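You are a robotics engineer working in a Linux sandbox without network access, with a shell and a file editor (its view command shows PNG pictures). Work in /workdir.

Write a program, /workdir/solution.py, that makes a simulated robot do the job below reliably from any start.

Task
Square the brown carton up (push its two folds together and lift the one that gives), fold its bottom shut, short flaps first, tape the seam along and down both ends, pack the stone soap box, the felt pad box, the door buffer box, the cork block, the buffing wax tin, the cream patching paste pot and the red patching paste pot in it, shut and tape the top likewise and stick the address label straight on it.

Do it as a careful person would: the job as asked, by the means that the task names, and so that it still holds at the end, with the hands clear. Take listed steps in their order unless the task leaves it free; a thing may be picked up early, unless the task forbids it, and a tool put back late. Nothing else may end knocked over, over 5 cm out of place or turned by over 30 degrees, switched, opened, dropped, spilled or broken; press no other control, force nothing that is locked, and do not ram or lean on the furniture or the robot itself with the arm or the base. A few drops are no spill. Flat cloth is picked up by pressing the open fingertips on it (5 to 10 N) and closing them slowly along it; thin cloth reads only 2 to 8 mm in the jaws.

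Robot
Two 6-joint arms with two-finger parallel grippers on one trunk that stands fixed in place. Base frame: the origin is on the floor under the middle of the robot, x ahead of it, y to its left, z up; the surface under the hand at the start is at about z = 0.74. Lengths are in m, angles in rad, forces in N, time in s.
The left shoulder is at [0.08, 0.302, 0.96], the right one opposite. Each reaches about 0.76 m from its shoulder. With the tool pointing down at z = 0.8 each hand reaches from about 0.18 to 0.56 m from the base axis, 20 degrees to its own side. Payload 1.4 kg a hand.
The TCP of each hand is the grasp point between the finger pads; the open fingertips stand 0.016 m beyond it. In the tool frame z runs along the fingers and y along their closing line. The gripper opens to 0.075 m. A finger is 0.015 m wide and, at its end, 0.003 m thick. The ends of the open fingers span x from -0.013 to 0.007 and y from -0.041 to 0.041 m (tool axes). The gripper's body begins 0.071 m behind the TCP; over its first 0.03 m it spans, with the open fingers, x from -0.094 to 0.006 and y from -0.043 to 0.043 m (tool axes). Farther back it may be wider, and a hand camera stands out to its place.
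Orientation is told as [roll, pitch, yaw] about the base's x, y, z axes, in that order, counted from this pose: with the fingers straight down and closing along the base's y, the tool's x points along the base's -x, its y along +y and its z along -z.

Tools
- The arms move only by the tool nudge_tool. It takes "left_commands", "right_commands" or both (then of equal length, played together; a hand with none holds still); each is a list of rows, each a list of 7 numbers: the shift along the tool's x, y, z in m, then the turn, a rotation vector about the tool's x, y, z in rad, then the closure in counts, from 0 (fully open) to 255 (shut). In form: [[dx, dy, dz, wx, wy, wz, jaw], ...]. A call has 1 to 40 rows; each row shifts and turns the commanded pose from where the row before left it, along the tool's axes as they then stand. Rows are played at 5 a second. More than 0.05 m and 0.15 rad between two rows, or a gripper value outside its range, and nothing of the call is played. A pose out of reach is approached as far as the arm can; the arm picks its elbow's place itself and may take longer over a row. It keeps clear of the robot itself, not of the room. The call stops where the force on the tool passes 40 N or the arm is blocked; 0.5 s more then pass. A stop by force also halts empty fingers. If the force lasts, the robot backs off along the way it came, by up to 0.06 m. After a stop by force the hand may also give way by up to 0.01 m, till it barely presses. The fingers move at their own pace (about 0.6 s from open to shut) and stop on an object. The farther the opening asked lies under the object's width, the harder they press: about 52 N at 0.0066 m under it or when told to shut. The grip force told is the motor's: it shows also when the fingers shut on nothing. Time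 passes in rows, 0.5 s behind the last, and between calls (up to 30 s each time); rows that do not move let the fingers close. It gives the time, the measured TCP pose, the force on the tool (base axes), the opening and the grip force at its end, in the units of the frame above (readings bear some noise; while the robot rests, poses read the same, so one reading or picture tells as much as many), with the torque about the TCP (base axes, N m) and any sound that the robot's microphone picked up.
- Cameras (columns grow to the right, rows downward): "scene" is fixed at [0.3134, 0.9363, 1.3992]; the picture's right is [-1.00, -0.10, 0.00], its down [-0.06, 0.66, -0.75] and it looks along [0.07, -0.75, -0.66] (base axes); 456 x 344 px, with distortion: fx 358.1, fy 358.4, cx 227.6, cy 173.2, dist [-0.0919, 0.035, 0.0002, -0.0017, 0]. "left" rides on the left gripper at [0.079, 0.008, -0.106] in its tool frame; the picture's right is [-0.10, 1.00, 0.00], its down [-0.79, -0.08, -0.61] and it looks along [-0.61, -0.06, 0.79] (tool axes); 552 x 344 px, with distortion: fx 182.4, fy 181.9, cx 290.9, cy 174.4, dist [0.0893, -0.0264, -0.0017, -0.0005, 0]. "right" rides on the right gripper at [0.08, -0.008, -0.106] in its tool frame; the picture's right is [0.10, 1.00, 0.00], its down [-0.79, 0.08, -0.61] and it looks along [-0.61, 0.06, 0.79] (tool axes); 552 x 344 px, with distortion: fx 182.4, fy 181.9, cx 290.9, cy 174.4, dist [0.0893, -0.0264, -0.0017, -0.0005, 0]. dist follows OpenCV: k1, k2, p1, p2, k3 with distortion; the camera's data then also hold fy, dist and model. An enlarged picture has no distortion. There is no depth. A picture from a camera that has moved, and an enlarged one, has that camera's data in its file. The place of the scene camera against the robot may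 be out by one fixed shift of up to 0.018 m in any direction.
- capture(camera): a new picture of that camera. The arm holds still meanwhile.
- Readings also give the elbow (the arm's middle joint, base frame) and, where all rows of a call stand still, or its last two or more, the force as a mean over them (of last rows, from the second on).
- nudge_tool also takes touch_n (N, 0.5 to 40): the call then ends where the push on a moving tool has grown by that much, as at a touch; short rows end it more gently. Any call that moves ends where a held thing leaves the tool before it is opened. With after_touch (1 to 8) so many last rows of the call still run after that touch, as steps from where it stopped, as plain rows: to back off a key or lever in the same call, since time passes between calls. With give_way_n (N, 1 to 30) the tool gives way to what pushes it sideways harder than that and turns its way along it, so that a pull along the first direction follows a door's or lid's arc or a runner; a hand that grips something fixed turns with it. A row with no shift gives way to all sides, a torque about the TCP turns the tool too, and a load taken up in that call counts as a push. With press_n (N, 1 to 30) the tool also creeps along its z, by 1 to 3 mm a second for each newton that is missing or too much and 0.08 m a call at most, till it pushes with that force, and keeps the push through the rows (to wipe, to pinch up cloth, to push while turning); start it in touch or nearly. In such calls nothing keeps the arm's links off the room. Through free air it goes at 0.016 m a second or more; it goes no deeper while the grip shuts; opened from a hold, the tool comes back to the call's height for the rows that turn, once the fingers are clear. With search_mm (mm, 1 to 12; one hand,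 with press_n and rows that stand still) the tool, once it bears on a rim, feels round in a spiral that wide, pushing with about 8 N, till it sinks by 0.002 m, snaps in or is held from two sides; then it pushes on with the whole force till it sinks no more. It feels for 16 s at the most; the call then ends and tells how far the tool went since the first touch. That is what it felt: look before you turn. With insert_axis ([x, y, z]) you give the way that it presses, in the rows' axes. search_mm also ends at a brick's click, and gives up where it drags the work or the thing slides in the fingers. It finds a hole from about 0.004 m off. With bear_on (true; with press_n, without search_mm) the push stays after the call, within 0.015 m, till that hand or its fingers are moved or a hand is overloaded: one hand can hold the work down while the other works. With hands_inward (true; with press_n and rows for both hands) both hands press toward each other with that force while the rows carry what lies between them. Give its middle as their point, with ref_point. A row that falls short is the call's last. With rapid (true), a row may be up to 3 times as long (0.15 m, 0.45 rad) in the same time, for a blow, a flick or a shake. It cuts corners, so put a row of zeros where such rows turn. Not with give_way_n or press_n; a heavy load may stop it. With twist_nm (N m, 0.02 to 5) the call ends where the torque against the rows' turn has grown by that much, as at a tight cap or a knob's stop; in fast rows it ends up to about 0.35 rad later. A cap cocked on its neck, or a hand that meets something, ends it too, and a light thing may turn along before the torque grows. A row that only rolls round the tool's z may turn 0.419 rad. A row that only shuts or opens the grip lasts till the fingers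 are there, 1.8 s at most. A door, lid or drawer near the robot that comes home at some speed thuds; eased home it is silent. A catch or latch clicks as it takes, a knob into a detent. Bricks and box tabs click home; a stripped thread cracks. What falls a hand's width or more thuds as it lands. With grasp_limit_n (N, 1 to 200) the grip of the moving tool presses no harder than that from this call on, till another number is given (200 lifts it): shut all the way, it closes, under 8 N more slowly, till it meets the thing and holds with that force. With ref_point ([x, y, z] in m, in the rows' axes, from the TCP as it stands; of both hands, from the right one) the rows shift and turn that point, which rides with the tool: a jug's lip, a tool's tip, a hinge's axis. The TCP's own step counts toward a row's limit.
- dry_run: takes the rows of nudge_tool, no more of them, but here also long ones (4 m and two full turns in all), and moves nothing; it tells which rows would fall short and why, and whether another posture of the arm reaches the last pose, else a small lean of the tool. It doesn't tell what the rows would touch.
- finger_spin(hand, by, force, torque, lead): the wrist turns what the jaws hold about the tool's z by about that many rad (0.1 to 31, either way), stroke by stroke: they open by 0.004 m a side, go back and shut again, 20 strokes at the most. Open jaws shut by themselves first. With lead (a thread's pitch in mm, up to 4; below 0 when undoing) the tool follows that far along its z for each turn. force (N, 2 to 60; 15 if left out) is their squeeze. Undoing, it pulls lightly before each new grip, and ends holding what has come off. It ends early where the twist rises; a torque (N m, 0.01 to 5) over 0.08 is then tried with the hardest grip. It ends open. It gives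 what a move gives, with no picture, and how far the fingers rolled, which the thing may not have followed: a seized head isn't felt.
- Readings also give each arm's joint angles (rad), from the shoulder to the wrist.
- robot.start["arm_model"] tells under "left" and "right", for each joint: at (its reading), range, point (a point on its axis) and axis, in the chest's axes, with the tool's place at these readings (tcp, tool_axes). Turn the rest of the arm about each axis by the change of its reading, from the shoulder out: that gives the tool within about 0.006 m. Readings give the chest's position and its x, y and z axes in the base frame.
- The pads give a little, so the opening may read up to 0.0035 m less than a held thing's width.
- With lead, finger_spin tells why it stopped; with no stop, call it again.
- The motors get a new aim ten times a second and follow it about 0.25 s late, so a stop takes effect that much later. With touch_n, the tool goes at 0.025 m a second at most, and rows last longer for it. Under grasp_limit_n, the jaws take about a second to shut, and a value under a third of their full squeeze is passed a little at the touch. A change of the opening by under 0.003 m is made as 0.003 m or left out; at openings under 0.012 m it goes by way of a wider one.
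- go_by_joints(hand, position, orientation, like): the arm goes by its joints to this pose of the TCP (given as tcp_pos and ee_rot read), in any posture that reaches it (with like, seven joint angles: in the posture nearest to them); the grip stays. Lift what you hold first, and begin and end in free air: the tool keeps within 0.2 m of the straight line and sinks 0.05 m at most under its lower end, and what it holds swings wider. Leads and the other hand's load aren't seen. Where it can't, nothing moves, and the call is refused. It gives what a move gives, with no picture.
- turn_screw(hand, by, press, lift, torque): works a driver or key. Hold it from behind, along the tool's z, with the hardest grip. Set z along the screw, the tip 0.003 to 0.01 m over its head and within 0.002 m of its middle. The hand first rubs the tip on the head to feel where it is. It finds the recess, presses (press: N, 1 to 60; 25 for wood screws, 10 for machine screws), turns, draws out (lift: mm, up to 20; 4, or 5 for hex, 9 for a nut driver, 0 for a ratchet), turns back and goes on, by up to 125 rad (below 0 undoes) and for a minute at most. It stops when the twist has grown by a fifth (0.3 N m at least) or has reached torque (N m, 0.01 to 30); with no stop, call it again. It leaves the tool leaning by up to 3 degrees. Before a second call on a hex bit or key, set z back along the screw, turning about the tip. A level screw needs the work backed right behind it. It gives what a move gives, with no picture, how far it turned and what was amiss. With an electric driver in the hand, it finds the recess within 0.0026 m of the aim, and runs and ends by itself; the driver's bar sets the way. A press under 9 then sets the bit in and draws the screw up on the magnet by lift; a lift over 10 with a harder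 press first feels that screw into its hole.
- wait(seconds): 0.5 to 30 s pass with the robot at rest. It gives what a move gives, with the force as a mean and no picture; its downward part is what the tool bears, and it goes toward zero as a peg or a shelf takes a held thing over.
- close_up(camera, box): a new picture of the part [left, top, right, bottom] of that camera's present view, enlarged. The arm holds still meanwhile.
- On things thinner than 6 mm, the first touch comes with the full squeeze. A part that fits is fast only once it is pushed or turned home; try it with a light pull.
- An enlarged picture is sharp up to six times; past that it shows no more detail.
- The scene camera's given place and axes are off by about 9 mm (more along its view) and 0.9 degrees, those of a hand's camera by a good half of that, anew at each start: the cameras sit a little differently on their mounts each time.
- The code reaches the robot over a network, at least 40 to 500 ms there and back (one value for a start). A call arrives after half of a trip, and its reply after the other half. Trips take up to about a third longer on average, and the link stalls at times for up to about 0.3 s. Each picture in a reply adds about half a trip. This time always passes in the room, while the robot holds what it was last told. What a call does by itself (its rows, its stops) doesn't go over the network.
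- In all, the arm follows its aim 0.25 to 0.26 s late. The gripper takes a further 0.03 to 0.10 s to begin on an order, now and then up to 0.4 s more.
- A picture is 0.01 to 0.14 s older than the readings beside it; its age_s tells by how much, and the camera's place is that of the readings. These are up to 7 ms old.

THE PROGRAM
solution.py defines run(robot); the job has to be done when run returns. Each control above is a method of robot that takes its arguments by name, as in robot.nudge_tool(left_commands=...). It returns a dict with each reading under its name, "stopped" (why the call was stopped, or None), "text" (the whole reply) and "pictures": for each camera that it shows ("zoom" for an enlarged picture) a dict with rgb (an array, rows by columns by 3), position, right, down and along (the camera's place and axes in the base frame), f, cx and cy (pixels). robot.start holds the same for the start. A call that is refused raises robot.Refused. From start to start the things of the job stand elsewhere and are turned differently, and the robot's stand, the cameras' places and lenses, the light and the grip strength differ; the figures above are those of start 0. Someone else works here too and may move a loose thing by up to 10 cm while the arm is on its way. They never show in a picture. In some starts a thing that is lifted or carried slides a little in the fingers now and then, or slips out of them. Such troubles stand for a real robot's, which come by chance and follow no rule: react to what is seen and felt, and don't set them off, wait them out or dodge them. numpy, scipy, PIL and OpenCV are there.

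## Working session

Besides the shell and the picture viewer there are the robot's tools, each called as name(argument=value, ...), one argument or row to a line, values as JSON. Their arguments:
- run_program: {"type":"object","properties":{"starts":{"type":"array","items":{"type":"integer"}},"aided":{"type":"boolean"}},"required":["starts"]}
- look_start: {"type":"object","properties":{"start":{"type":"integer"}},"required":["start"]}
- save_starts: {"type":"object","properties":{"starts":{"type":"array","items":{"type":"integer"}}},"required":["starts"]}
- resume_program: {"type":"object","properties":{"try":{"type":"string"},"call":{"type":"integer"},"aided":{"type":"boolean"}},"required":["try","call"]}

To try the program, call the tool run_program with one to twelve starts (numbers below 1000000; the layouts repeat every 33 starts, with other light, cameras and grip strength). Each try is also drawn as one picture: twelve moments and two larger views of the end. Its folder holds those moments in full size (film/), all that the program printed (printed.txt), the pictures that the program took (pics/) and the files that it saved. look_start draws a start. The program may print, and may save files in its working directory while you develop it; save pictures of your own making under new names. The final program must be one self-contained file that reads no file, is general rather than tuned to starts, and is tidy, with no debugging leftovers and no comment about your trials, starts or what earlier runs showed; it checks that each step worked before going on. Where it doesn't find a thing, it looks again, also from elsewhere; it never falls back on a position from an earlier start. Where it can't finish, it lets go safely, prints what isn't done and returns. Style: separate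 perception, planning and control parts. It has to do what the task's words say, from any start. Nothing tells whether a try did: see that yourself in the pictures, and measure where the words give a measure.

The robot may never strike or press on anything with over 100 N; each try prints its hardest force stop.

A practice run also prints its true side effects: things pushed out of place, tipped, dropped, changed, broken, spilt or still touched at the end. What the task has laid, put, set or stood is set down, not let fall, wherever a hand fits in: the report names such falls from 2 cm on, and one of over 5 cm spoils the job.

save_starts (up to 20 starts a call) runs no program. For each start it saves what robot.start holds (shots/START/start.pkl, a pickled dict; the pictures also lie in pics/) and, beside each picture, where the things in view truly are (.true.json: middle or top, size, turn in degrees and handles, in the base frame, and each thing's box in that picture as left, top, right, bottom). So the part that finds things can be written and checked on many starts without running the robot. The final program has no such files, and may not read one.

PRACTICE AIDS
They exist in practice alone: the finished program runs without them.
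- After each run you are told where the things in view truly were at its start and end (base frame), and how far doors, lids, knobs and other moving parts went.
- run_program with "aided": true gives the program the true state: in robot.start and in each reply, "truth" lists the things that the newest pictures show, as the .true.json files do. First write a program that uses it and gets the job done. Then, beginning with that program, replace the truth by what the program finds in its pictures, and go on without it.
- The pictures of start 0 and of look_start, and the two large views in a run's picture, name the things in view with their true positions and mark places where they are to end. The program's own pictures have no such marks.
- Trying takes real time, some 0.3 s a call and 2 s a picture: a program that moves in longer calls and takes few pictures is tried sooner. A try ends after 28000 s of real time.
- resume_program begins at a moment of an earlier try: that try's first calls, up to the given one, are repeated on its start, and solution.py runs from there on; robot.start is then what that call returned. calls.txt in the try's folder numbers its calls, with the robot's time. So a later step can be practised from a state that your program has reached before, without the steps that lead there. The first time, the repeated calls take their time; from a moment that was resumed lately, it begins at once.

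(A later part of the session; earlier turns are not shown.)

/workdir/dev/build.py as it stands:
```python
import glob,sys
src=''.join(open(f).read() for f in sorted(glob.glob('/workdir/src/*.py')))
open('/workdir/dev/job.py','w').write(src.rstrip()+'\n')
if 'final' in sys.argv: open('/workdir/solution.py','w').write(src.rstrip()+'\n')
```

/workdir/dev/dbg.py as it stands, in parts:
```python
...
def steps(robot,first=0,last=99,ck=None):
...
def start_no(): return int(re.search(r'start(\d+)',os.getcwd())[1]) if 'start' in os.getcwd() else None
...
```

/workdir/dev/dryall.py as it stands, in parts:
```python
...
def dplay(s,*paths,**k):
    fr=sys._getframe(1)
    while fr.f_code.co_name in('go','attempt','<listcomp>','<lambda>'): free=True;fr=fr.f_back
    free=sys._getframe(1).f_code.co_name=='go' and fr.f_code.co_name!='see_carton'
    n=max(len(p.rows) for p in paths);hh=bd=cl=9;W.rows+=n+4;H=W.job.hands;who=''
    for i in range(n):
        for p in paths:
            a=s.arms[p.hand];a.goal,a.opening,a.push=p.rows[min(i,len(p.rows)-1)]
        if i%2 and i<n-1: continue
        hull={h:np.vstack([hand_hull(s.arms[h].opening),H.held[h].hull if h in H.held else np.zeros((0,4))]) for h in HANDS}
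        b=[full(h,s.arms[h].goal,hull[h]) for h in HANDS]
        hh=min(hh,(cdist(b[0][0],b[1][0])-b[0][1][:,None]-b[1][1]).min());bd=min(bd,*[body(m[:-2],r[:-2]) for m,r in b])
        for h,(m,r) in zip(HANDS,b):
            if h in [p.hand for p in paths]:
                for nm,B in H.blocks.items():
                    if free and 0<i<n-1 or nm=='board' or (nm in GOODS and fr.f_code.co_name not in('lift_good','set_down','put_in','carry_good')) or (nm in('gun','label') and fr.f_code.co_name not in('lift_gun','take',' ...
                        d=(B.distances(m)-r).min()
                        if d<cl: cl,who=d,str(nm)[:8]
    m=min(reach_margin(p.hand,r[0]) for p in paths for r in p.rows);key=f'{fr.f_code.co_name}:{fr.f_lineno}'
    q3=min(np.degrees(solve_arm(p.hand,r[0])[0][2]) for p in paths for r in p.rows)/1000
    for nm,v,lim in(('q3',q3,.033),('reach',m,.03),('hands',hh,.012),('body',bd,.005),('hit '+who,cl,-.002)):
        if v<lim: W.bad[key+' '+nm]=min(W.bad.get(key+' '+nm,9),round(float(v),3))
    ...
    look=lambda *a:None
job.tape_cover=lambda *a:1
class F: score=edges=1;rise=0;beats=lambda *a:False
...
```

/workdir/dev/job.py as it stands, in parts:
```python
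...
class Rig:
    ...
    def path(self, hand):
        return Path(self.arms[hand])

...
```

```bash
cd /workdir; cat src/60_job.py
```

```text
# ======================================================================================================================
# The job
# ======================================================================================================================

class Hold:
    """What a hand holds, balls that cover it, and how it was taken: its place, the hand's pose and its opening."""

    def __init__(self, thing, hull, place, pose, opening):
        self.thing, self.hull, self.place, self.pose, self.opening = thing, hull, place, pose, opening


class Hands:
    """The single moves of the job. Each raises Stopped where the robot is halted."""

    def __init__(self, rig):
        self.rig = rig
        self.blocks = {}      # what stands on the bench
        self.held = {}        # the Hold of each hand that has one
        self.fold_rise = 0.0  # how much higher than reckoned the fingertip has to be to catch the flat carton's fold

    def travel(self, hand, pose, opening=None):
        """A path through free air to this pose, round the things on the bench."""
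        path = self.rig.path(hand)
        hull = hand_hull(max(path.opening, opening or 0, self.rig.width(hand)))
        if hand in self.held:
            hull = np.vstack([hull, self.held[hand].hull])
        for via in clear_way(hand, path.pose, pose, hull, [TRUNK, *self.blocks.values()]):
            path.swing(via, opening=opening, push=ZERO)
        return path

    def go(self, opening=None, **poses):
        """Through free air to these poses, starting anew where the way is cut short."""
        for tries_left in (2, 1, 0):
            try:
                return self.rig.play(*[self.travel(hand, pose, opening) for hand, pose in poses.items()])
            except Stopped as stop:
                if isinstance(stop, Dropped) or not tries_left:
                    raise

    def emptied(self, hand):
        self.rig.arms[hand].carried, self.rig.arms[hand].push_point = [], TIP
        return self.held.pop(hand, None)

    def set_down(self, hand, pose):
        """Set what a hand holds down with the hand at this pose, and let go of it."""
        rig = self.rig
        self.go(**{hand: hover(hand, pose)})
        rig.settle(hand, tolerance=0.003)
        rig.play(rig.path(hand).line(pose, step=0.008))
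        opening = self.emptied(hand).opening
        rig.play(rig.path(hand).hold(2).hold(3, opening=opening).line(hover(hand, hover(hand, pose)), step=0.02))

    def back_off(self):
        """After a stop: ease all pushes, let go of the carton, and draw the hands back from it."""
        rig = self.rig
        for hand in HANDS:
            path = rig.path(hand)
            pinching = hand not in self.held and path.opening < rig.width(hand) - 0.001
            path.hold(3, push=ZERO, opening=0.04 if pinching else None)
            if path.pose[0][2] < 1.0:
                path.line(within_reach(hand, shifted(backed(path.pose, 0.03), Z * 0.03)), step=0.012)
            try:
                rig.play(path, grasp_limit_n=FULL_GRIP)
            except Stopped:
                continue

    def drag_flat(self, start, end):
        rig = self.rig
        paths = []
        for hand in HANDS:
            way = drag_way(hand, start, end)
            path = rig.path(hand).line(shifted(way[0], Z * 0.012)).line(way[0], rows=2).hold(2, push=-Z * 5)
            for pose in way[1:]:
                path.line(pose, rows=1 + int(norm(end.centre - start.centre) / 0.1))
            paths.append(path.hold().hold(push=ZERO).by(Z * 0.06))
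        rig.play(*paths)

    def to_left_fold(self, flat, lean=35):
        """The left hand's path that stands its fingertips on the bench there, as a stop."""
        stop = fold_stop(flat, lean)
        return self.travel('left', shifted(stop, Z * 0.04), 0).line(stop, rows=4).hold(2, push=-Z * 3)

    def push_folds(self, flat):
        """Push the folds together and lift the right one half way. Returns its poses by angle, or None if it didn't give.

        A fingertip that is too high rides over the fold, and one that is too low only meets the wall under it."""
        rig = self.rig
        beside = shifted(fold_way(flat, -FOLD_HEIGHT)(2), -flat.left * 0.014)

        def span():
            return norm(rig.tip('left') - rig.tip('right'))

        rig.play(self.to_left_fold(flat),
                 self.travel('right', shifted(beside, Z * 0.04), FOLD_OPENING).line(beside, rows=4).hold(2, push=-Z * 5))
        at_fold = fold_way(flat.moved(0.012), np.clip(rig.miss('right')[2], -0.006, 0.004) + 0.0017 + self.fold_rise)
        rig.play(rig.path('right').hold(push=ZERO).line(shifted(at_fold(2), -flat.left * 0.024), rows=2)
                 .by(flat.left * 0.004, rows=2))
        rig.settle('right', tolerance=0.001)
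        rig.play(rig.path('right').line(shifted(at_fold(2), flat.left * 0.014), rows=8))
        rig.play(rig.path('left').hold(3, push=-Z * 2 - flat.left * 7),
                 rig.path('right').line(at_fold(2), rows=3, push=flat.left * 7))
        flat_span, gave = span(), False
        if rig.miss('right') @ flat.left < 0.009:
            left, right = rig.path('left'), rig.path('right')
            for angle, squeeze in ((2, 14), (2, 21), (3, 28), (4, 30), (6, 30), (8, 28), (10, 24), (12, 20), (14, 17),
                                   (17, 14), (21, 11), (25, 9), (30, 8), (35, 7), (40, 7), (45, 7)):
                left.hold(push=-Z * 2 - flat.left * squeeze)
                right.through([at_fold(angle)], push=flat.left * squeeze - Z * np.interp(angle, [10, 40], [0, 2]))
            rig.play(left, right)
            gave = 0.014 < flat_span - span() < 0.04
        if gave:
            return at_fold
        self.fold_rise += 0.0009 if span() > 2 * FLAT_HALF - 0.035 else -0.0013
        rig.play(rig.path('left').hold(8, push=ZERO).by(flat.left * 0.01 + Z * 0.04),
                 rig.path('right').line(shifted(at_fold(4), -flat.left * 0.005), rows=8, push=ZERO).by(-flat.left * 0.02)
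                 .by(Z * 0.04))
        return None

    def take_folds(self, start, flat, angle):
        """Push a tube whose end walls have sprung back to that angle to the flat carton's place, and raise them again."""
        rig = self.rig
        rig.play(self.to_left_fold(start, np.interp(angle, [30, 70], [12, 35]))
                 .line(fold_stop(flat), step=0.008, turn=0.06, rows=3, push=-(Z + flat.left) * 2))
        flat = flat.moved(rig.miss('left') @ flat.left)
        at_fold = fold_way(flat.moved(0.012), -0.006)
        beside = shifted(at_fold(angle), -flat.left * 0.015)
        rig.play(rig.path('left').line(fold_stop(flat), rows=2, push=-Z * 3), self.travel('right', shifted(beside, Z * 0.04), FOLD_OPENING))
        rig.settle('right')
        rig.play(rig.path('right').line(beside, rows=5).hold(3, push=-Z * 2).line(at_fold(angle), rows=5, push=(flat.left - Z) * 2))
        self.raise_walls(flat, at_fold, angle, angle)

    def raise_walls(self, flat, at_fold, first, rest=0):
        """Go on from the first angle until the walls stand; take the left hand away and hold them past square to set the creases."""
        rig = self.rig
        left, right = rig.path('left'), rig.path('right')
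        for angle in np.linspace(first, 92, int((92 - first) / 5) + 2)[1:]:
            squeeze = max(2, np.interp(angle, [10, 21, 30, 45, 60, 90], [20, 11, 8, 6, 4, 2.5]) * min(1, (angle - rest) / 20))
            left.hold(push=-Z * 2 - flat.left * squeeze)
            right.through([at_fold(angle)], push=flat.left * squeeze - Z * np.interp(angle, [40, 75, 90], [2, 5.5, 9]))
        rig.play(left, right)
        rig.play(rig.path('left').by(flat.left * 0.015 + Z * 0.01, rows=3, push=ZERO).by(flat.left * 0.06 + Z * 0.14))
        rig.play(rig.path('right').through([at_fold(angle) for angle in np.linspace(96, OVERBEND, 10)], push=-Z * 4))
        rig.wait(15)
        right = rig.path('right').through([at_fold(angle) for angle in np.linspace(OVERBEND, 100, 8)], push=-Z * 2)
        rig.play(right.hold(2, push=ZERO).by(Z * 0.03 - flat.left * 0.02, step=0.012))

    def clamp(self, carton, steps):
        """Take the carton by its end walls between the fingertips of both hands, and move it through the steps.

        An open tube shears unless it is squeezed lightly, by fingertips that are just opposite each other."""
        rig = self.rig
        ways = clamp_ways(steps)
        outward = {hand: carton.place.left * SIDE[hand] for hand in HANDS}
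        squeeze, across = TUBE_SQUEEZE if carton.is_tube() else SQUEEZE, Z if carton.lying else carton.place.far
        self.go(0, **{hand: within_reach(hand, shifted(ways[hand][0], outward[hand] * 0.03 + Z * 0.05)) for hand in HANDS})
        rig.play(*[rig.path(hand).line(shifted(ways[hand][0], outward[hand] * 0.015)) for hand in HANDS])
        rig.settle(*HANDS)
        allowance = 0.0
        for tries_left in (2, 1, 0):
            first = {hand: shifted(ways[hand][0], across * allowance * SIDE[hand]) for hand in HANDS}
            rig.play(*[rig.path(hand).line(first[hand], rows=3).hold(4, push=-outward[hand] * squeeze) for hand in HANDS])
            uneven = (rig.miss('right') - rig.miss('left')) @ across - 2 * allowance + 0.0006 * (carton.angles['shear'] - 3)
            if abs(uneven) < 0.0025 or not tries_left or not carton.is_tube():
                break
            allowance += uneven / 2
            rig.play(*[rig.path(hand).hold(2, push=ZERO).by(outward[hand] * 0.015, rows=3) for hand in HANDS])
        paths = {hand: rig.path(hand) for hand in HANDS}
        for left, right in zip(ways['left'][1:], ways['right'][1:]):
            inward = unit(right[0] + right[1] @ TIP - left[0] - left[1] @ TIP) * squeeze
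            paths['left'].through([left], push=inward)
            paths['right'].through([right], push=-inward)
        for hand, path in paths.items():
            path.hold(2).hold(3, push=ZERO).by(steps[-1][0].left * SIDE[hand] * 0.018, rows=3)
            path.line(within_reach(hand, shifted(path.pose, Z * 0.06 + steps[-1][0].left * SIDE[hand] * 0.007)))
        rig.play(*paths.values())

    def fold_pair(self, carton, short, peak, seconds):
        """Both hands bend two opposite flaps together, so that their pushes cancel, and hold them to set the creases.

        Of long flaps that rest unevenly, only the one that is behind is bent."""
        rig = self.rig
        rests = [carton.angles[name] for name in (SHORT_FLAPS if short else LONG_FLAPS)]
        flaps = {hand: Flap(hand, carton.place, RIM[carton.end], short, min(rests) if peak > 0 else max(rests), peak) for hand in HANDS}
        if not short and np.ptp(rests) > 12:
            behind, ahead = (HANDS[i] for i in np.argsort(rests))
            flaps[ahead] = Brace(ahead, carton.place, RIM[carton.end], flaps[behind])
        first = {hand: shifted(flap.touch(0)[0], flap.outward * flap.sense * 0.018) for hand, flap in flaps.items()}
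        self.go(0, **{hand: shifted(first[hand], Z * 0.045) for hand in HANDS})
        rig.play(*[rig.path(hand).line(first[hand]) for hand in HANDS])
        rig.settle(*HANDS)
        rig.play(*[rig.path(hand).line(flaps[hand].touch(0)[0], rows=3) for hand in HANDS])
        self.bend(flaps, 28 if short else 15, 6 if peak > 120 else 10)
        rig.wait(seconds)
        back = np.linspace(0, 70 if peak > 120 else 45, 10)[1:]
        rig.play(*[self.along(hand, flap, np.maximum(flap.aimed - back, 0), np.linspace(0.6, 0, 9) ** 2).by(Z * 0.06)
                   for hand, flap in flaps.items()])

    def along(self, hand, flap, turns, shares):
        """The hand's path with its flap through these turns, with these shares of the push that bends it."""
        path = self.rig.path(hand)
        for turn, share in zip(turns, shares):
            pose, push = flap.touch(turn)
            path.through([pose], push=push * share)
        return path

    def bend(self, flaps, lead, slack):
        """Turn flaps to their peak, never aiming more than lead ahead of the slower one.

        The arms are much softer than the creases are even, so each push is adjusted to how far its flap has come."""
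        last = min(flap.full_turn for flap in flaps.values())
        aimed, target, progress = 0, 20, []
        for _ in range(20):
            turns = np.linspace(aimed, target, int(abs(target - aimed) / 5) + 2)[1:]
            self.rig.play(*[self.along(hand, flap, turns, np.ones(len(turns))) for hand, flap in flaps.items()])
            aimed, reached = target, {}
            for hand, flap in flaps.items():
                flap.aimed = aimed
                reached[hand] = flap.turn_at(self.rig.tip(hand))
            behind = min(reached.values())
            progress.append(behind)
            if (aimed == last and behind > last - slack) or (len(progress) > 5 and behind < progress[-6] + 3):
                return
            for hand, flap in flaps.items():
                flap.effort = np.clip(flap.effort + 0.012 * (aimed - reached[hand]), 0.5, 1.7)
            target = np.clip(behind + (15 if behind < 45 else lead), aimed, last)

    def tug(self, way):
        rig = self.rig
        self.go(0, left=way[0])
        rig.settle('left')
        path = rig.path('left').line(way[1], rows=4).hold(4, push=-Z * 5).line(way[2], step=0.006)
        rig.play(path.hold(2).hold(3, push=ZERO).by(Z * 0.04, rows=3))

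    def lift_good(self, grasp, place, rise):
        """From just over it, with the hand that much higher than it reads. Returns whether the good is in the hand."""
        rig = self.rig
        pose = shifted(grasp.taking(place), -Z * rise)
        rig.play(rig.path('left').line(hover('left', pose), step=0.012).line(pose, step=0.012))
        rig.settle('left', tolerance=0.003)
        rig.play(rig.path('left').hold(6, opening=0), grasp_limit_n=30)
        if abs(rig.width('left') - grasp.span) > 0.007:
            rig.play(rig.path('left').hold(3, opening=OPEN).line(hover('left', pose), step=0.012))
            return False
        self.held['left'] = Hold(grasp.good, grasp.hull(), place, pose, min(OPEN, grasp.span + 0.02))
        rig.arms['left'].carried = [(Z * GOOD_WEIGHT, TIP)]
        rig.play(rig.path('left').line(hover('left', hover('left', pose)), rows=5))
        return True

    def put_in(self, grasp, carton):
        rig = self.rig
        way = SLOTS[grasp.good].way(carton, grasp)
        self.go(left=way[0])
        rig.play(rig.path('left').line(way[1], step=0.02))
        rig.settle('left')
        path = rig.path('left')
        for pose in way[2:]:
            path.line(pose, step=0.01, turn=0.06)
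        rig.play(path.hold(2))
        self.emptied('left')
        path = rig.path('left').hold(3, opening=grasp.span + 0.009).line(backed(way[-1], 0.02), rows=3)
        for pose in way[-3::-1]:
            path.line(pose, step=0.02)
        rig.play(path)

    def grip_gun(self, gun, to_work):
        """From over it. Returns whether the gun is in the hand."""
        rig = self.rig
        pose = handle_pose(gun, to_work)
        rig.play(rig.path('right').line(shifted(pose, Z * 0.045)))
        rig.settle('right')
        rig.play(rig.path('right').line(pose, step=0.015).hold(3, opening=0), grasp_limit_n=FULL_GRIP)
        if abs(rig.width('right') - 0.022) > 0.005:
            rig.play(rig.path('right').hold(3, opening=GUN_OPENING).by(Z * 0.09))
            return False
        self.held['right'] = Hold('gun', gun_hull(to_work), gun, pose, GUN_OPENING)
        return True

    def lift_gun(self, to_work):
        self.rig.arms['right'].carried = [(Z * GUN_WEIGHT, on_gun(-0.01, 0, to_work))]
        self.rig.play(self.rig.path('right').by(Z * 0.04, rows=5))

    def ready_gun(self, seam):
        """The gun's roller beside the right wall, and the left hand over the long flaps."""
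        rig = self.rig
        rig.play(self.travel('left', seam_pose(seam.carton, 0.07, seam.top + 0.07), 0.05),
                 self.travel('right', seam.pose(-SEAM_END - 0.03, -TAIL, 0)))
        rig.settle(*HANDS)

    def run_tape(self, seam):
        """Up the right wall, along the seam and down the left wall.

        The tape only sticks where the roller bears on it, so the left hand holds the flaps down and the carton still."""
        rig, carton, top = self.rig, seam.carton, seam.top
        rig.arms['right'].push_point = seam.roller

        def roll(*stations):
            """Through stations (along, height, tilt, push along, push down). Returns where the roller is."""
            path = rig.path('right')
            for *station, push, down in stations:
                path.line(seam.pose(*station), step=0.008, turn=0.06, push=carton.left * push - Z * down)
            rig.play(path)
            return seam.roller_at(rig.pose('right'))

        rig.play(rig.path('left').line(seam_pose(carton, 0.07, top + 0.04)).line(seam_pose(carton, 0.07, top), rows=8, push=-Z * 14))
        wall, _ = roll(*[(-SEAM_END, -TAIL, 0, push, 0) for push in (0, 3, 6)])
        wall, _ = roll((wall, -0.014, 0, 6, 0), (wall, -0.008, 0, 3, 0), (wall, -0.004, 0, 0.5, 0))
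        _, level = roll((wall, 0.014, 0, 0, 0), (wall + 0.02, 0.015, 0, 0, 0), (wall + 0.02, ROLLER, 0, 0, 4),
                        (wall + 0.022, ROLLER, 0, 0.5, 8))
        _, level = roll((wall + 0.05, level, 0, 1, 9), (-0.03, level, 0, 1, 10))
        steady = steady_pose(carton, top)
        rig.play(rig.path('left').hold(3, push=ZERO).line(backed(rig.arms['left'].goal, 0.04), opening=0)
                 .swing(shifted(steady, Z * 0.04)).line(steady, rows=4).hold(5, push=-Z * 20))
        wall, tilt = wall + 2 * SEAM_END, seam.wall_tilt()
        _, level = roll((0.03, level, -18, 0.5, 9), (wall - 0.04, level, FAR_TILT, 0.5, 8))
        roll((wall - 0.024, level, FAR_TILT, 0, 7))
        roll((wall - 0.024, level, FAR_TILT, 0, 2), (wall - 0.024, level, FAR_TILT, 0, 0), (wall, level, tilt, 0, 0),
             (wall + 0.002, level - 0.02, tilt, 0, 1))
        wall, _ = roll((wall, level - 0.02, tilt, -3, 1), (wall, level - 0.02, tilt, -6, 1))
        roll((wall, level - ROLLER - TAIL, tilt, -6, 1))
        roll((wall, level - ROLLER - TAIL, tilt, -2, 0), (wall + 0.01, level - ROLLER - TAIL, tilt, 0, 0))
        rig.play(rig.path('right').line(seam.pose(wall + 0.01, 0.05, -15), step=0.015).line(seam.pose(0, 0.08, 0)))
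        rig.play(rig.path('left').hold(3, push=ZERO).by(Z * 0.03).line(backed(shifted(steady, Z * 0.03), 0.06)),
                 rig.path('right').line(seam.pose(-0.15, 0.09, 5)))

    def peel_label(self, label, way):
        rig = self.rig
        self.go(LABEL_OPENING, right=way[0])
        rig.settle('right')
        rig.play(rig.path('right').line(way[1], step=0.01))
        rig.settle('right')
        rig.play(rig.path('right').hold(6, opening=0), grasp_limit_n=20)
        self.held['right'] = Hold('label', np.array([[0, 0, 0.06, 0.04], [0, 0, 0.1, 0.04]]), label, way[1], LABEL_OPENING)
        rig.play(rig.path('right').line(way[2], rows=6).line(way[3], rows=8).line(way[4], rows=8))

    def press_label(self, carton, *alongs):
        """The left hand's fingertips press the label on at one place after another, and stay at the last."""
        path = self.rig.path('left')
        for along in alongs:
            if path.push.any():
                path.hold(2, push=ZERO).by(Z * 0.008, rows=2)
            path.line(rub_pose(carton, along, 0.008, 20), rows=2).line(rub_pose(carton, along, 0, 20), rows=2).hold(3, push=-Z * 8)
        self.rig.play(path)

    def lay_label(self, carton, way):
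        """The right hand lays the label down; the left one presses it on and holds it while the right one lets go."""
        rig = self.rig
        rig.play(self.travel('right', way[0]), self.travel('left', rub_pose(carton, 0.11, 0.08, 20), LABEL_OPENING))
        rig.settle(*HANDS)
        try:
            rig.play(rig.path('right').line(way[1], rows=5).through(way[2:]))
            self.press_label(carton, 0.045, 0.022, 0, 0.02)
        finally:
            self.emptied('right')
            path = rig.path('right').hold(3, opening=0.014).by(Z * 0.005, rows=2).by(Z * 0.004 - carton.left * 0.04, rows=8)
            rig.play(path.line(within_reach('right', shifted(path.pose, (Z - carton.left) * 0.05))), grasp_limit_n=FULL_GRIP)

    def rub_label(self, carton):
        rig = self.rig
        self.go(LABEL_OPENING, left=rub_pose(carton, 0.02, 0.025, 20), right=ASIDE['right'])
        self.press_label(carton, -0.012, -0.03, -0.048)
        path = rig.path('left').hold(2, push=ZERO).by(Z * 0.008, rows=2)
        path.line(rub_pose(carton, -0.052, 0.008, 55)).by(-Z * 0.008, rows=2).hold(2, push=-Z * 7)
        rig.play(path.line(rub_pose(carton, 0.052, 0, 55), step=0.005).hold(2, push=ZERO).by(Z * 0.06))
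```

```bash
cd /workdir; cat src/50_planning.py
```

```text
# ======================================================================================================================
# Planning
# ======================================================================================================================

# Postures for the first look round, (x, y, z, pitch, roll, spin) for the left and the right hand.
SURVEY = [
    ((0.36, 0.33, 0.98, 20, 0, 0), (0.36, -0.33, 0.98, 20, 0, 0)),
    ((0.42, 0.13, 0.89, 21, 7, 61), (0.35, -0.28, 0.93, 34, -7, 105)),
    ((0.35, 0.47, 1.0, 26, -8, 129), (0.36, -0.09, 0.9, 26, 3, 117)),
    ((0.44, 0.36, 0.93, 51, -18, 70), (0.45, -0.05, 0.89, 9, -5, 138)),
    ((0.43, 0.44, 0.97, 1, 23, -1), (0.47, 0.01, 0.99, 27, 23, 94)),
    ((0.35, 0.35, 0.96, 11, 42, -56), (0.41, -0.04, 0.92, 14, 30, 107)),
    ((0.49, 0.49, 1.02, 24, -3, -75), (0.52, 0.0, 0.9, 22, 2, 129)),
    ((0.33, 0.33, 0.95, 16, -25, -84), (0.33, -0.04, 0.95, 37, -5, 110)),
    ((0.4, -0.04, 0.98, 13, -23, 16), (0.37, -0.49, 0.99, 15, 9, 33)),
    ((0.33, 0.08, 0.99, 44, 14, -100), (0.42, -0.38, 1.02, 18, 26, -83)),
    ((0.38, 0.09, 0.93, 8, -23, -123), (0.43, -0.47, 0.92, 27, 24, -132)),
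    ((0.48, -0.1, 0.99, 18, -36, -143), (0.39, -0.43, 0.92, 44, 12, -124)),
    ((0.53, 0.17, 1.0, 24, 0, 0), (0.53, -0.2, 1.0, 24, 0, 0)),
    ((0.52, 0.45, 1.0, 25, 0, 0), (0.51, -0.47, 1.0, 25, 0, 0)),
]
LOOKOUTS = [{hand: (np.array([x, y * SIDE[hand], z]), facing(-yaw * SIDE[hand], pitch)) for hand in HANDS}    # facing the carton
            for x, y, z, yaw, pitch in ((0.29, 0.2, 1.03, 52, 38), (0.37, 0.27, 1.03, 72, 40), (0.28, 0.13, 1.1, 35, 30))]
REST = LOOKOUTS[0]
ASIDE = {hand: (np.array([0.36, 0.33 * SIDE[hand], 1.03]), facing(0, 35)) for hand in HANDS}
SEARCH_POINTS = (0.45, 0.42), (0.66, 0.45), (0.66, 0.12), (0.42, 0.08), (0.3, 0.4), (0.5, -0.15)      # for the left hand
PAD, HOLD_DEPTH = np.array([-0.003, 0, 0.006]), 0.009      # the middle of the fingers' hold, and how far under a good's top
FOLD_OPENING, GUN_OPENING, LABEL_OPENING = 0.022, 0.065, 0.04
FOLD_HEIGHT = CARD + END_WALL * sind(2)
OVERBEND, SQUEEZE, TUBE_SQUEEZE = 138, 8, 5
LABEL_ACROSS = -0.032             # the label's middle from the seam
SEAM_END = HALF_LENGTH + CARD / 2 + ROLLER      # where the roller is on an end wall
FAR_TILT = -49                    # the gun's tilt at the end of the seam

# For a quarter turn of the carton, by its open end and whether it lies: where the fingertips hold it so that it comes to
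# hang the right way up, as (far, up) from its place before the turn and after it.
ROLLS = {('bottom', True): ((-0.039, 0.072), (-0.006, 0.165)), ('bottom', False): ((-0.057, 0.108), (-0.018, 0.135)),
         ('top', True): ((-0.041, 0.07), (-0.008, 0.095))}


class Stations:
    """Where the carton stands for each step: in reach of both arms, between the bench's edge and the leaflet."""

    def __init__(self, bench, front):
        edge = bench.centre[0]
        out, back = np.clip(edge - 0.3, 0, 0.03), np.clip(0.61 - front, 0, 0.03)
        self.flat = Place((0.46 - back, -0.015), 0)
        self.fold = Place((0.42 + out, 0), 14)
        self.tape = {end: Place((0.445 + out / 3 - back / 3, -0.03), yaw) for end, yaw in (('bottom', 49), ('top', 46))}
        self.pack = Place((0.425 + out, 0.03), 25)
        self.lying = self.pack.moved(0, 0.025)
        self.labels = [Place((0.44 + out / 3, 0.07), yaw) for yaw in (5, -15)]
        self.room = Block(Place((0.45, 0.005), 0), 0.24, 0.3, RIM['top'] + FLAP)
        spots = [at_height((x, y), BENCH) for x in np.arange(0.36, 0.62, 0.02) for y in np.arange(0.26, 0.64, 0.02)]
        self.spots = sorted((spot for spot in spots if bench.inside(spot) > 0.05), key=lambda spot: norm(spot[:2] - (0.42, 0.36)))


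def ease(hand, pose):
    """How far a pose is from the arm's limits, or its camera from the robot and the bench; under zero it can't be had."""
    camera = pose[0] + pose[1] @ CAMERA_CUBE
    room = min(TRUNK.distances(camera) - 0.03, SHOULDERS[hand].distances(camera) - 0.03, camera[2] - BENCH - 0.022)
    return min(reach_margin(hand, pose), 10 * room)


def easiest(hand, ways, enough=0.15):
    """The first of these ways (lists of poses) that the arm follows with ease, or else the one it follows best."""
    best, most = None, -np.inf
    for way in ways:
        margin = min(ease(hand, pose) for pose in way)
        if margin > most:
            best, most = way, margin
        if margin > enough:
            break
    return best


def clearances(hand, pose, hull, blocks):
    """How far the arm is from the bench and from each block."""
    middles, radii = arm_balls(hand, pose, hull)
    return np.array([(middles[:, 2] - BENCH - radii).min()] + [(block.distances(middles) - radii).min() for block in blocks])


def homeward(hand, point):
    return unit(at_height(shoulder_of(hand) - point, 0))


def within_reach(hand, pose):
    """This pose or, where the arm can't take it, one that is turned a little or drawn toward the shoulder."""
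    position, axes = pose
    for _ in range(50):
        q = solve_arm(hand, (position, axes))[0]
        reached, axes = chain(hand, np.clip(q, LIMITS[:, 0] + 0.12, LIMITS[:, 1] - 0.12))[2]
        if q[2] < LEAST_BEND + 0.07:
            position = position + homeward(hand, position) * 0.005
        elif norm(reached - position) < 0.002:
            break
    return reached, axes


def clear_way(hand, start, goal, hull, blocks):
    """Poses to swing through, the goal last, so that the arm and what it holds pass the blocks."""
    wanted = np.minimum(0.02, np.minimum(clearances(hand, start, hull, blocks), clearances(hand, goal, hull, blocks))) - 0.003
    inward = homeward(hand, (start[0] + goal[0]) / 2)
    detours = [Z * up + inward * back + cross(Z, inward) * side for up in (0, 0.04, 0.08, 0.13, 0.2, 0.27)
               for back in (0, 0.05, 0.11) for side in (0, 0.08, -0.08)]
    best, most = None, -np.inf
    for detour in sorted(detours, key=norm):
        lifted = [within_reach(hand, shifted(end, detour)) for end in (start, goal)]
        for way in ([lifted[0], goal], [lifted[1], goal], [*lifted, goal]) if detour.any() else ([goal],):
            room = np.inf
            for pose in (pose for a, b in zip([start] + way, way) for pose in swing_poses(hand, a, b, 0.025, 0.135)):
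                room = min(room, (clearances(hand, pose, hull, blocks) - wanted).min())
                if room <= most:
                    break
            if room > most:
                best, most = way, room
            if most >= 0:
                return best
    return best


def backed(pose, by):
    return pose[0] - pose[1][:, 2] * by, pose[1]


def drag_way(hand, start, end):
    """Shut fingertips on the flat carton, from one place of it to another."""
    along = 0.135 if hand == 'left' else -0.095
    places = [start.toward(end, part) for part in np.linspace(0, 1, 8)]
    return easiest(hand, ([with_point(place.at(along, 0, FLAT_TOP), facing(place.yaw, pitch, -roll * SIDE[hand]))
                           for place in places] for pitch in (0, -10, 10, 20, 30) for roll in (15, 25)))


def fold_stop(flat, lean=35):
    """The left hand's shut fingertips on the bench, just beside the left fold."""
    return with_point(flat.at(FLAT_HALF + 0.008, 0, BENCH), facing(flat.yaw, 0, -lean), TIP + Y * 0.003)


def fold_way(flat, rise):
    """The right hand's pose for each angle of the end walls: one fingertip at the right fold, one over the top."""
    def pose(angle, pitch):
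        fold = flat.at(END_WALL * (1 - cosd(angle)) - FLAT_HALF, 0, BENCH + CARD + END_WALL * sind(angle) + rise)
        axes = facing(flat.yaw, np.interp(angle, [30, 100], [0, pitch]), np.interp(angle, [20, 70], [28, 19]))
        return with_point(fold - Z * np.interp(angle, [2, 30], [0, 0.002]), axes, TIP - Y * FOLD_OPENING / 2)

    pitches = (0, 10, 20, 30, 40)
    margins = [min(reach_margin('right', pose(angle, pitch)) for angle in (60, 90, 120, 145)) for pitch in pitches]
    pitch = pitches[int(np.argmax(np.minimum(margins, 0.2)))]
    return lambda angle: pose(angle, pitch)


def clamp_ways(steps):
    """Both hands' ways to carry the carton clamped by its end walls; each step is a place and a height between them.

    Only a corner of each hand's shut fingertips touches, so that the carton swings freely on them."""
    def pose(hand, place, height, pitch, lean, spin):
        inward, ahead = -SIDE[hand] * place.left, place.far * cosd(pitch) + Z * sind(pitch)
        axes = pointing(place.far * sind(pitch) - Z * cosd(pitch) + inward * tand(lean), inward * tand(spin) - ahead)
        point = place.at(SIDE[hand] * (HALF_LENGTH + CARD / 2 + FINGER_END[1]), 0, BENCH + height)
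        return with_point(point, axes, TIP + X * FINGER_END[0])

    def way(hand, *slant):
        return easiest(hand, ([pose(hand, *step, pitch, *slant) for step in steps] for pitch in (15, 25, 5, 35, -5, 45, 55, 62)), 0.2)

    return {hand: easiest(hand, (way(hand, *slant) for slant in ((28, 18), (28, 12), (24, 10), (20, 7))), 0.01) for hand in HANDS}


def carry_steps(start, first, end, last, top):
    """Up from the first height to the top one, across, and down to the last."""
    across = 2 + int(max(norm(end.centre - start.centre) / 0.012, abs(wrap(end.yaw - start.yaw)) / 4))
    return ([(start, height) for height in np.arange(first, top, 0.008)] +
            [(start.toward(end, part), top) for part in np.linspace(0, 1, across)] +
            [(end, height) for height in (top, top, *np.arange(top, last - 0.002, -0.005))])


def slide_steps(carton, end):
    """Bottom up, the carton hangs by its walls' upper edges. Top up, it is held low and the arms only ease its weight."""
    height = RIM[carton.end] - BENCH - (0.017 if carton.end == 'bottom' else 0.04)
    return carry_steps(carton.place, height, end, height, height + 0.02)


def roll_steps(carton, end):
    (far, first), (far_after, last) = ROLLS[carton.end, carton.lying]
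    return carry_steps(carton.place.moved(0, far), first, end.moved(0, far_after), last, np.hypot(first, last) + 0.02)


class Flap:
    """How one hand's shut fingertips turn a flap, inward (sense 1) or outward, from the angle that it rests at to a peak.

    The left hand takes the left short flap and the far long one. Each hand reaches in from its own side with its camera
    outward: that way it fits between the long flaps."""

    def __init__(self, hand, carton, rim, short, rest, peak):
        self.short, self.rest, self.sense, self.full_turn = short, rest, np.sign(peak - rest), abs(peak - rest)
        self.aimed, self.effort = 0.0, 1.0
        self.end, self.aside = carton.left * SIDE[hand], carton.far
        if short:
            self.outward, self.hinge = self.end, carton.at(HALF_LENGTH * SIDE[hand], 0.02, rim - SHORT_DROP)
        else:
            self.outward, self.hinge = carton.far * SIDE[hand], carton.at(0, HALF_WIDTH * SIDE[hand], rim)
            if hand == 'right':
                self.end, self.aside = -carton.far, -carton.left

    def touch(self, turn):
        """The hand's pose on the flap turned that far, and the push that usually bends it on from there."""
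        angle = self.rest + self.sense * turn
        lean, skew = (np.interp(angle, [90, 150], [38, 24]), 18) if self.short else (57, -12)
        axes = pointing(-Z - self.end * tand(lean) + self.aside * tand(skew), self.end)
        up, out = Z * cosd(angle) - self.outward * sind(angle), self.outward * cosd(angle) + Z * sind(angle)
        again = self.rest * self.sense > 15                  # a crease that has been bent that way before is springy for longer
        radius = np.interp(angle, [30, 150], [0.06, 0.054]) if self.short else 0.055 if again else 0.06
        point, face, lever = self.hinge + up * radius, out * self.sense, radius
        if self.sense * angle < 0 and self.sense > 0:
            point, face, lever = self.hinge + up * FLAP - Z * (FLAP - radius), self.outward, radius * cosd(angle / 2)
        elif self.sense < 0:
            point = point + face * (FLAP - radius) * tand(max(0, lean + angle))
        corner = np.clip(-0.02 * face @ axes, -FINGER_END, FINGER_END)
        shares = ([0, 38], [0, 0.9]) if again else ([0, 10, 22, 35, 70, 150], [0, 0.7, 1, 1, 0.82, 0.66])
        moment = np.interp(turn, *shares) * (0.29 if self.short else 0.45)
        slant = 0 if self.short else np.interp(angle, [20, 50], [0, 0.15])      # keeps the fingertips from sliding to the hinge
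        return with_point(point + face * CARD / 2, axes, TIP + corner), (up * slant - face) * moment / lever * self.effort

    def turn_at(self, tip):
        """How far the flap is turned, from where the fingertips have got to."""
        position, axes = self.touch(self.aimed)[0]
        there, meant = (np.degrees(np.arctan2((self.hinge - point) @ self.outward, point[2] - self.hinge[2]))
                        for point in (tip, position + axes @ TIP))
        return self.aimed + self.sense * wrap(there - meant)


class Brace(Flap):
    """While one long flap is turned alone, the other hand pushes back on the opposite wall, lest the carton slide."""

    def __init__(self, hand, carton, rim, flap):
        super().__init__(hand, carton, rim, False, 0, flap.full_turn)
        self.flap = flap

    def touch(self, turn):
        return shifted(super().touch(0)[0], -Z * 0.07), -self.outward * 0.8 * max(0, self.flap.touch(turn)[1] @ self.outward)

    def turn_at(self, tip):
        return self.aimed


class Grasp:
    """The left hand on a good. The good squares itself to the jaws as they shut, so that roll and askew don't last.

    turn is from the good's length to the hand's heading, and shift is along that from its middle to the fingers."""

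    def __init__(self, good, turn, pitch, shift, roll=0.0, askew=0.0):
        self.good, self.turn, self.pitch, self.shift, self.roll, self.askew = good, turn, pitch, shift, roll, askew
        self.span = good.length if turn % 180 == 90 else good.width
        self.spare = (good.length + good.width - self.span - self.span * tand(abs(askew))) / 2 - abs(shift)      # to its end
        self.opening = min(OPEN, self.span / cosd(askew) + 0.014 * tand(abs(askew)) + 0.02)

    def taking(self, place):
        point = at_height(place.centre + heading(place.yaw + self.turn) * self.shift, BENCH + self.good.height - HOLD_DEPTH)
        return with_point(point, facing(place.yaw + self.turn + self.askew, self.pitch, self.roll), PAD)

    def corners(self):
        """The held good's outline at its foot and its top, in tool axes."""
        place = Place(ZERO, 0)
        position, axes = Grasp(self.good, self.turn, self.pitch, self.shift).taking(place)
        return (np.vstack([self.good.outline(place, BENCH + z) for z in (0, self.good.height)]) - position) @ axes

    def hull(self):
        corners = self.corners()[::6 if self.good.round else 1]
        return np.column_stack([corners + 0.2 * (corners.mean(0) - corners), np.full(len(corners), 0.01)])

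    def setting(self, point, yaw, pitch, roll=0.0):
        """The hand's pose that has the good over a point, and its lowest edge level with it."""
        axes = facing(yaw, pitch, roll)
        position = with_point(point + heading(yaw) * self.shift, axes, PAD)[0]
        return at_height(position, point[2] - (self.corners() @ axes[2]).min()), axes


class Slot:
    """Where a good goes in the open carton, and how the hand has to lean to fit in there."""

    def __init__(self, along, across, floor, pitch, roll, shift=0.0, on=None):
        self.along, self.across, self.floor, self.pitch, self.roll, self.shift = along, across, floor, pitch, roll, shift
        self.on = on

    def place(self, carton):
        return Place(carton.at(self.along, self.across + 0.017 * sind(self.roll)), carton.yaw - 90)

    def way(self, carton, grasp):
        """From over the flaps into the carton, sideways over the other goods, and straight down to the slot."""
        def pose(part, z, pitch):
            return grasp.setting(carton.at(self.along * (0.6 + 0.4 * part), self.across * (0.5 + 0.5 * part), z),
                                 carton.yaw - 90, pitch, self.roll * (0.5 + 0.5 * part))

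        return [easiest('left', ([pose(0, RIM['top'] + FLAP + 0.015, pitch)] for pitch in max(self.pitch, 5) + np.arange(0, 30, 5)))[0],
                pose(0.1, self.floor + 0.075, np.clip(self.pitch, 0, 28)), pose(0.9, self.floor + 0.038, self.pitch),
                pose(1, self.floor + 0.006, self.pitch), pose(1, self.floor, self.pitch)]


# The ends hold only low things: the short flaps swing far down into them as they are folded.
SLOTS = {SOAP: Slot(-0.067, -0.035, BENCH + 0.007, 27, -15, -0.009), CORK: Slot(-0.07, 0.036, BENCH + 0.007, 30, 15, -0.01),
         FELT: Slot(0.018, -0.037, BENCH + 0.006, 6, -14, 0.009), TIN: Slot(0.002, 0.034, BENCH + 0.004, 5, 17),
         BUFFERS: Slot(0.071, 0.032, BENCH + 0.007, -9, 13, 0.012),
         CREAM_POT: Slot(0.01, -0.035, BENCH + 0.037, 12, -14, on=FELT), RED_POT: Slot(0.001, 0.033, BENCH + 0.034, 12, 14, on=TIN)}


def hover(hand, pose):
    """A little over a pose, and nearer where the arm wouldn't reach that."""
    return easiest(hand, ([shifted(pose, Z * 0.035 + homeward(hand, pose[0]) * back)] for back in (0, 0.006, 0.012, 0.018)), 0.09)[0]


def fits(pose, opening, blocks, leeway=0.0):
    """Whether the left hand can come down to this pose between the blocks."""
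    if ease('left', pose) < (0.04 if pose[1][2, 2] > -0.7 else 0.08) - 10 * leeway:
        return False
    middles, radii = arm_balls('left', pose, hand_hull(opening))
    return all((block.distances(middles) - radii).min() > 0.001 - leeway for block in blocks)


def find_grasp(good, place, blocks, to_pack):
    """The plainest grasp that fits: one that suits the good's slot, or else any that lifts it. None if there is none."""
    slot, radial = SLOTS[good], bearing(place.centre - shoulder_of('left'))
    if to_pack:
        leans = [(slot.pitch + off, slot.shift, abs(off) / 8) for off in (0, 6, 12, 17, -6, -12)]
    else:
        leans = [(pitch, shift, abs(pitch - 15) / 20 - shift * 60) for pitch in range(0, 54, 4)
                 for shift in (0, -0.15 * good.length, -0.3 * good.length)[:3 - 2 * good.round]]
    if good.round:
        turns = [(radial - place.yaw + off, 0, abs(off) / 90) for off in range(-105, 120, 15)]
    else:
        turns = [(turn, askew, abs(askew) / 12 + abs(wrap(place.yaw + turn - radial)) / 180 + (turn % 180) / 60)
                 for turn in range(0, 360, 180 if to_pack or good.length > 0.065 else 90)
                 for askew in ((0, 15, -15, 30, -30) if turn % 180 == 0 else (0,))
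                 if abs(wrap(place.yaw + turn + askew - radial)) < 115]
    choices = sorted((lean[2] + turn[2] + abs(roll) / 8, turn[0], *lean[:2], roll, turn[1])
                     for lean in leans for turn in turns for roll in ((0, 8, -8) if to_pack else (0, 8, -8, 16, -16)))
    for _, *choice in choices:
        grasp = Grasp(good, *choice)
        if (to_pack or grasp.spare > 0.006) and fits(grasp.taking(place), grasp.opening, blocks):
            return grasp
    return None


def tug_way(good, place, blocks):
    """Shut fingertips on the top of a good that is too far off to be taken, and on toward the shoulder. None if they don't fit."""
    inward = homeward('left', place.centre)
    top = at_height(place.centre + inward * 0.005, BENCH + good.height)
    for pitch, spin in itertools.product(range(55, 80, 5), (90, -90)):
        pose = with_point(top, facing(bearing(-inward), pitch, 0, spin))
        way = [shifted(pose, Z * 0.025 + inward * 0.005), pose, shifted(pose, inward * 0.06)]
        if all(fits(pose, 0, blocks, -0.003) and clearances('left', pose, hand_hull(0), [])[0] > 0.005 for pose in way):
            return way
    return None


def find_spot(grasp, spots, blocks, later_blocks, to_pack):
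    """Where on the bench to set a held good down: its place and the hand's pose. None if no spot will do.

    With to_pack it has to be ready for its slot there, once the later blocks stand too."""
    good = grasp.good
    pitch = grasp.pitch - np.clip(grasp.pitch - SLOTS[good].pitch, -8, 8)
    for spot in spots:
        radial = bearing(spot - shoulder_of('left'))
        for off in (0, 35, -35, 70, -70):
            place = Place(spot, radial + off - grasp.turn)
            outline = np.vstack([good.outline(place, BENCH), spot])
            if any(block.level_distances(outline).min() < 0.022 for block in blocks + later_blocks):
                continue
            pose = grasp.setting(spot, radial + off, pitch)
            if fits(pose, grasp.span + 0.02, blocks) and (not to_pack or fits(
                    Grasp(good, 0 if grasp.turn % 180 == 90 else grasp.turn, SLOTS[good].pitch + 6, SLOTS[good].shift).taking(place),
                    good.width + 0.02, blocks + later_blocks)):
                return place, pose
    return None


def handle_pose(gun, to_work, seat=(0, 0)):
    """The hand on the lying gun's handle: as it comes, or the other way round, as it has to be to work the gun.

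    seat is how far the gun has slid out along its handle, and how many degrees it droops in the fingers."""
    grip = (WORK_GRIP if to_work else CARRY_GRIP) - seat[0]
    return gun.at(HANDLE_LEFT, grip, HANDLE_HEIGHT), facing(gun.yaw, 10 * to_work + seat[1], 0, 180 * to_work)


def on_gun(left, far, to_work, seat=(0, 0)):
    """A point of the held gun's middle plane, in tool axes."""
    gun = Place(ZERO, 0)
    position, axes = handle_pose(gun, to_work, seat)
    return axes.T @ (gun.at(left, far, GUN_HEIGHT) - position)


def gun_hull(to_work):
    balls = [(*point, 0.026) for point in circle(0.029)[::3]] + [(-0.045, 0.06, 0.022), (-0.057, 0.1, 0.02), (HANDLE_LEFT, -0.178, 0.014)]
    return np.array([(*on_gun(left, far, to_work), radius) for left, far, radius in balls])


def find_gun_spot(bench, blocks):
    """A place right of the work where the gun lies so that the hand can take it either way round. None if there is none."""
    outline = [*circle(ROLL)[::2], (-0.071, 0.118), (-0.048, 0.118), (-0.071, 0.06), (-0.045, -0.06), (-0.039, -0.12),
               (-0.015, -0.12), (-0.039, -0.19), (-0.015, -0.19)]
    spots = [Place((x, y), yaw) for x in np.arange(0.26, 0.6, 0.015) for y in np.arange(-0.66, -0.34, 0.015) for yaw in range(20, 101, 10)]
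    spots.sort(key=lambda spot: norm(spot.centre[:2] - (0.42, -0.42)) + abs(spot.yaw - 65) / 500)
    for room in (0.03, 0.02, 0.01):
        for spot in spots:
            points = np.array([spot.at(*point) for point in outline])
            if (points[:, 1].max() > -0.29 or bench.inside(spot.centre) < 0.03 + room or
                    min(block.level_distances(points).min() for block in blocks) < room):
                continue
            poses = [shifted(handle_pose(spot, to_work), Z * up) for to_work in (False, True) for up in (0, 0.09)]
            if all(ease('right', pose) > 7 * room and clearances('right', pose, hand_hull(GUN_OPENING), blocks).min() > 0.003
                   for pose in poses):
                return spot
    return None


class Seam:
    """The hand's poses that have the gun's roller on a carton's seam, or in line with it.

    along is toward the carton's left, height is over its top, and tilt is the gun's from straight down toward that left."""

    def __init__(self, carton, seat):
        self.carton, self.top = carton.place, RIM[carton.end] + CARD / 2
        self.roller, self.grip = on_gun(*ROLLER_AT, True, seat), handle_pose(Place(ZERO, 0), True, seat)[1]

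    def pose(self, along, height, tilt):
        ahead = -Z * cosd(tilt) + self.carton.left * sind(tilt)
        gun = np.column_stack([ahead, cross(ahead, self.carton.far), -self.carton.far])
        return with_point(self.carton.at(along, 0, self.top + height), gun @ self.grip, self.roller)

    def roller_at(self, pose):
        """The roller's along and height with the hand at this pose."""
        roller = pose[0] + pose[1] @ self.roller
        return (roller - self.carton.centre) @ self.carton.left, roller[2] - self.top

    def wall_tilt(self):
        """Down the wall that the tape ends on: as great as the arm allows, to keep the blade off that wall."""
        return next((tilt for tilt in (-58, -55, -52) if ease('right', self.pose(0.135, -TAIL, tilt)) > 0.03), FAR_TILT)


def seam_pose(carton, along, z):
    """The left hand's open fingertips on both long flaps."""
    def pose(lean):
        return with_point(carton.at(along, 0, z), pointing(-Z - carton.left * tand(lean), carton.left))

    return easiest('left', ([pose(lean)] for lean in (30, 25, 20, 15, 10, 0)))[0]


def steady_pose(carton, z):
    """The left hand's shut fingertips on the shut carton's far flap, with the arm low and out of the gun's way."""
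    return easiest('left', ([with_point(carton.at(0.045, 0.051, z + 0.003), facing(yaw, 75, 0, 90))]
                            for yaw in (-90, -82, -75, -65)))[0]


def peel_way(label, tilt, skew):
    """The right hand's way to the label's free end, and on with it off the feeder.

    skew is how far the fingers are turned in the plane of the pinched end."""
    pose = with_point(label.at(0, 0.013 - LABEL_LENGTH / 2, FEEDER_TOP),
                      pointing(label.far * cosd(tilt) - Z * sind(tilt), label.left) @ about_y(rad(skew)))
    return [backed(pose, 0.045), pose] + [shifted(pose, (Z - label.far / 2) * up) for up in (0.02, 0.06, 0.12)]


def lay_way(carton, skew):
    """The right hand's way that sets the hanging label's end on the near top flap, and lays the rest down from there."""
    axes, free = pointing(carton.left * cosd(32) - Z * sind(32), -carton.far) @ about_y(rad(skew)), LABEL_LENGTH - 0.012
    way = [with_point(carton.at(LABEL_LENGTH / 2 - free * cosd(angle), LABEL_ACROSS, RIM['top'] + CARD / 2 + free * sind(angle)), axes)
           for angle in np.linspace(43, 4, 13)]
    return [shifted(way[0], Z * 0.03)] + way


def label_plan(label, cartons):
    """Which of these places of the carton, and which tilt and skew, let the right hand both take the label and lay it."""
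    def margin(carton, tilt, skew):
        return min(ease('right', pose) for pose in peel_way(label, tilt, skew) + lay_way(carton, skew))

    plans = [(carton, tilt, skew) for skew in (0, 15, -15, 30, -30) for carton in cartons for tilt in (40, 48, 55, 32, 62)]
    return max(plans, key=lambda plan: min(margin(*plan), 0.1))


def rub_pose(carton, along, up, lean):
    """The left hand's fingertips over the label."""
    return with_point(carton.at(along, LABEL_ACROSS, RIM['top'] + CARD / 2 + up), pointing(-Z - carton.left * tand(lean), carton.left))


def view_pose(point, axes, distance):
    """The hand's pose, with these axes, that has a point in the free middle of its camera's view."""
    return with_point(point, axes, CAMERA + distance * np.array([-sind(10), 0, cosd(10)]))


def view_poses(hand, point, distance, pitch):
    """Poses from which the hand's camera sees a point from different sides."""
    radial = bearing(point - shoulder_of(hand))
    return [easiest(hand, ([within_reach(hand, view_pose(point, facing(radial + turn, pitch - steeper), distance))]
                           for steeper in (0, 12, 24, 36, 48)), 0.11)[0] for turn in (0, -40, 40)]


def end_view(carton):
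    """The pose from which the right hand's camera sees the seam and the end wall that faces away from the robot."""
    return within_reach('right', with_point(carton.at(-HALF_LENGTH - 0.12, -0.22, BENCH + 0.27), facing(carton.yaw - 5, 38), CAMERA))
```

```bash
cd /workdir/dev; sed -i "s/not in('lift_gun','take','peel_label','set_down')/not in('lift_gun','grip_gun','take_gun','take','peel_label','set_down')/; s/^job.tape_cover=lambda \*a:1/job.tape_cover=lambda *a:1\njob.gun_seat=lambda *a:np.zeros(2)/" dryall.py; python3 build.py; timeout 300 python3 dryall.py 0 10 23 24 25 28 30 31 2>&1 | cut -c1-400
cat > /workdir/solution.py <<'E'
import sys; sys.path.insert(0,'/workdir/dev')
from dbg import *
def run(robot): steps(robot,5,11,'115_start85/ck_04.pkl')
E
```

```text
  search door buffer box
0  784s cpu4 (305,-390,70.0) {'roll:2147 hands': 0.008, 'roll:2147 body': 0.0, 'lay_label:2193 hands': 0.009, 'press_label:2188 hands': -0.013}
  search cork block
10  773s cpu4 (410,-540,40.0) {'lay_label:2193 hands': 0.004, 'press_label:2188 hands': -0.02}
  search cork block
23  777s cpu4 (350,-420,60.0) {}
24  787s cpu3 (350,-390,70.0) {}
25  808s cpu4 (320,-375,60.0) {}
28  775s cpu4 (425,-420,60.0) {}
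30  798s cpu4 (380,-585,50.0) {}
31  794s cpu4 (305,-540,30.0) {}
```

```bash
cat > /workdir/solution.py <<'E'
import sys; sys.path.insert(0,'/workdir/dev')
from dbg import *
def run(robot):
    if start_no()==85: steps(robot,5,11,'115_start85/ck_04.pkl')
    else: steps(robot,1,2,'115_start89/ck_00.pkl')
E
grep CKPT /workdir/runs/115_start85/log.txt /workdir/runs/115_start89/log.txt
```

```text
/workdir/runs/115_start85/log.txt:CKPT 00 call 50 t 65.4
/workdir/runs/115_start85/log.txt:CKPT 01 call 120 t 221.1
/workdir/runs/115_start85/log.txt:CKPT 02 call 148 t 296.7
/workdir/runs/115_start85/log.txt:CKPT 03 call 160 t 327.0
/workdir/runs/115_start85/log.txt:CKPT 04 call 202 t 433.5
/workdir/runs/115_start89/log.txt:CKPT 00 call 49 t 62.5
```

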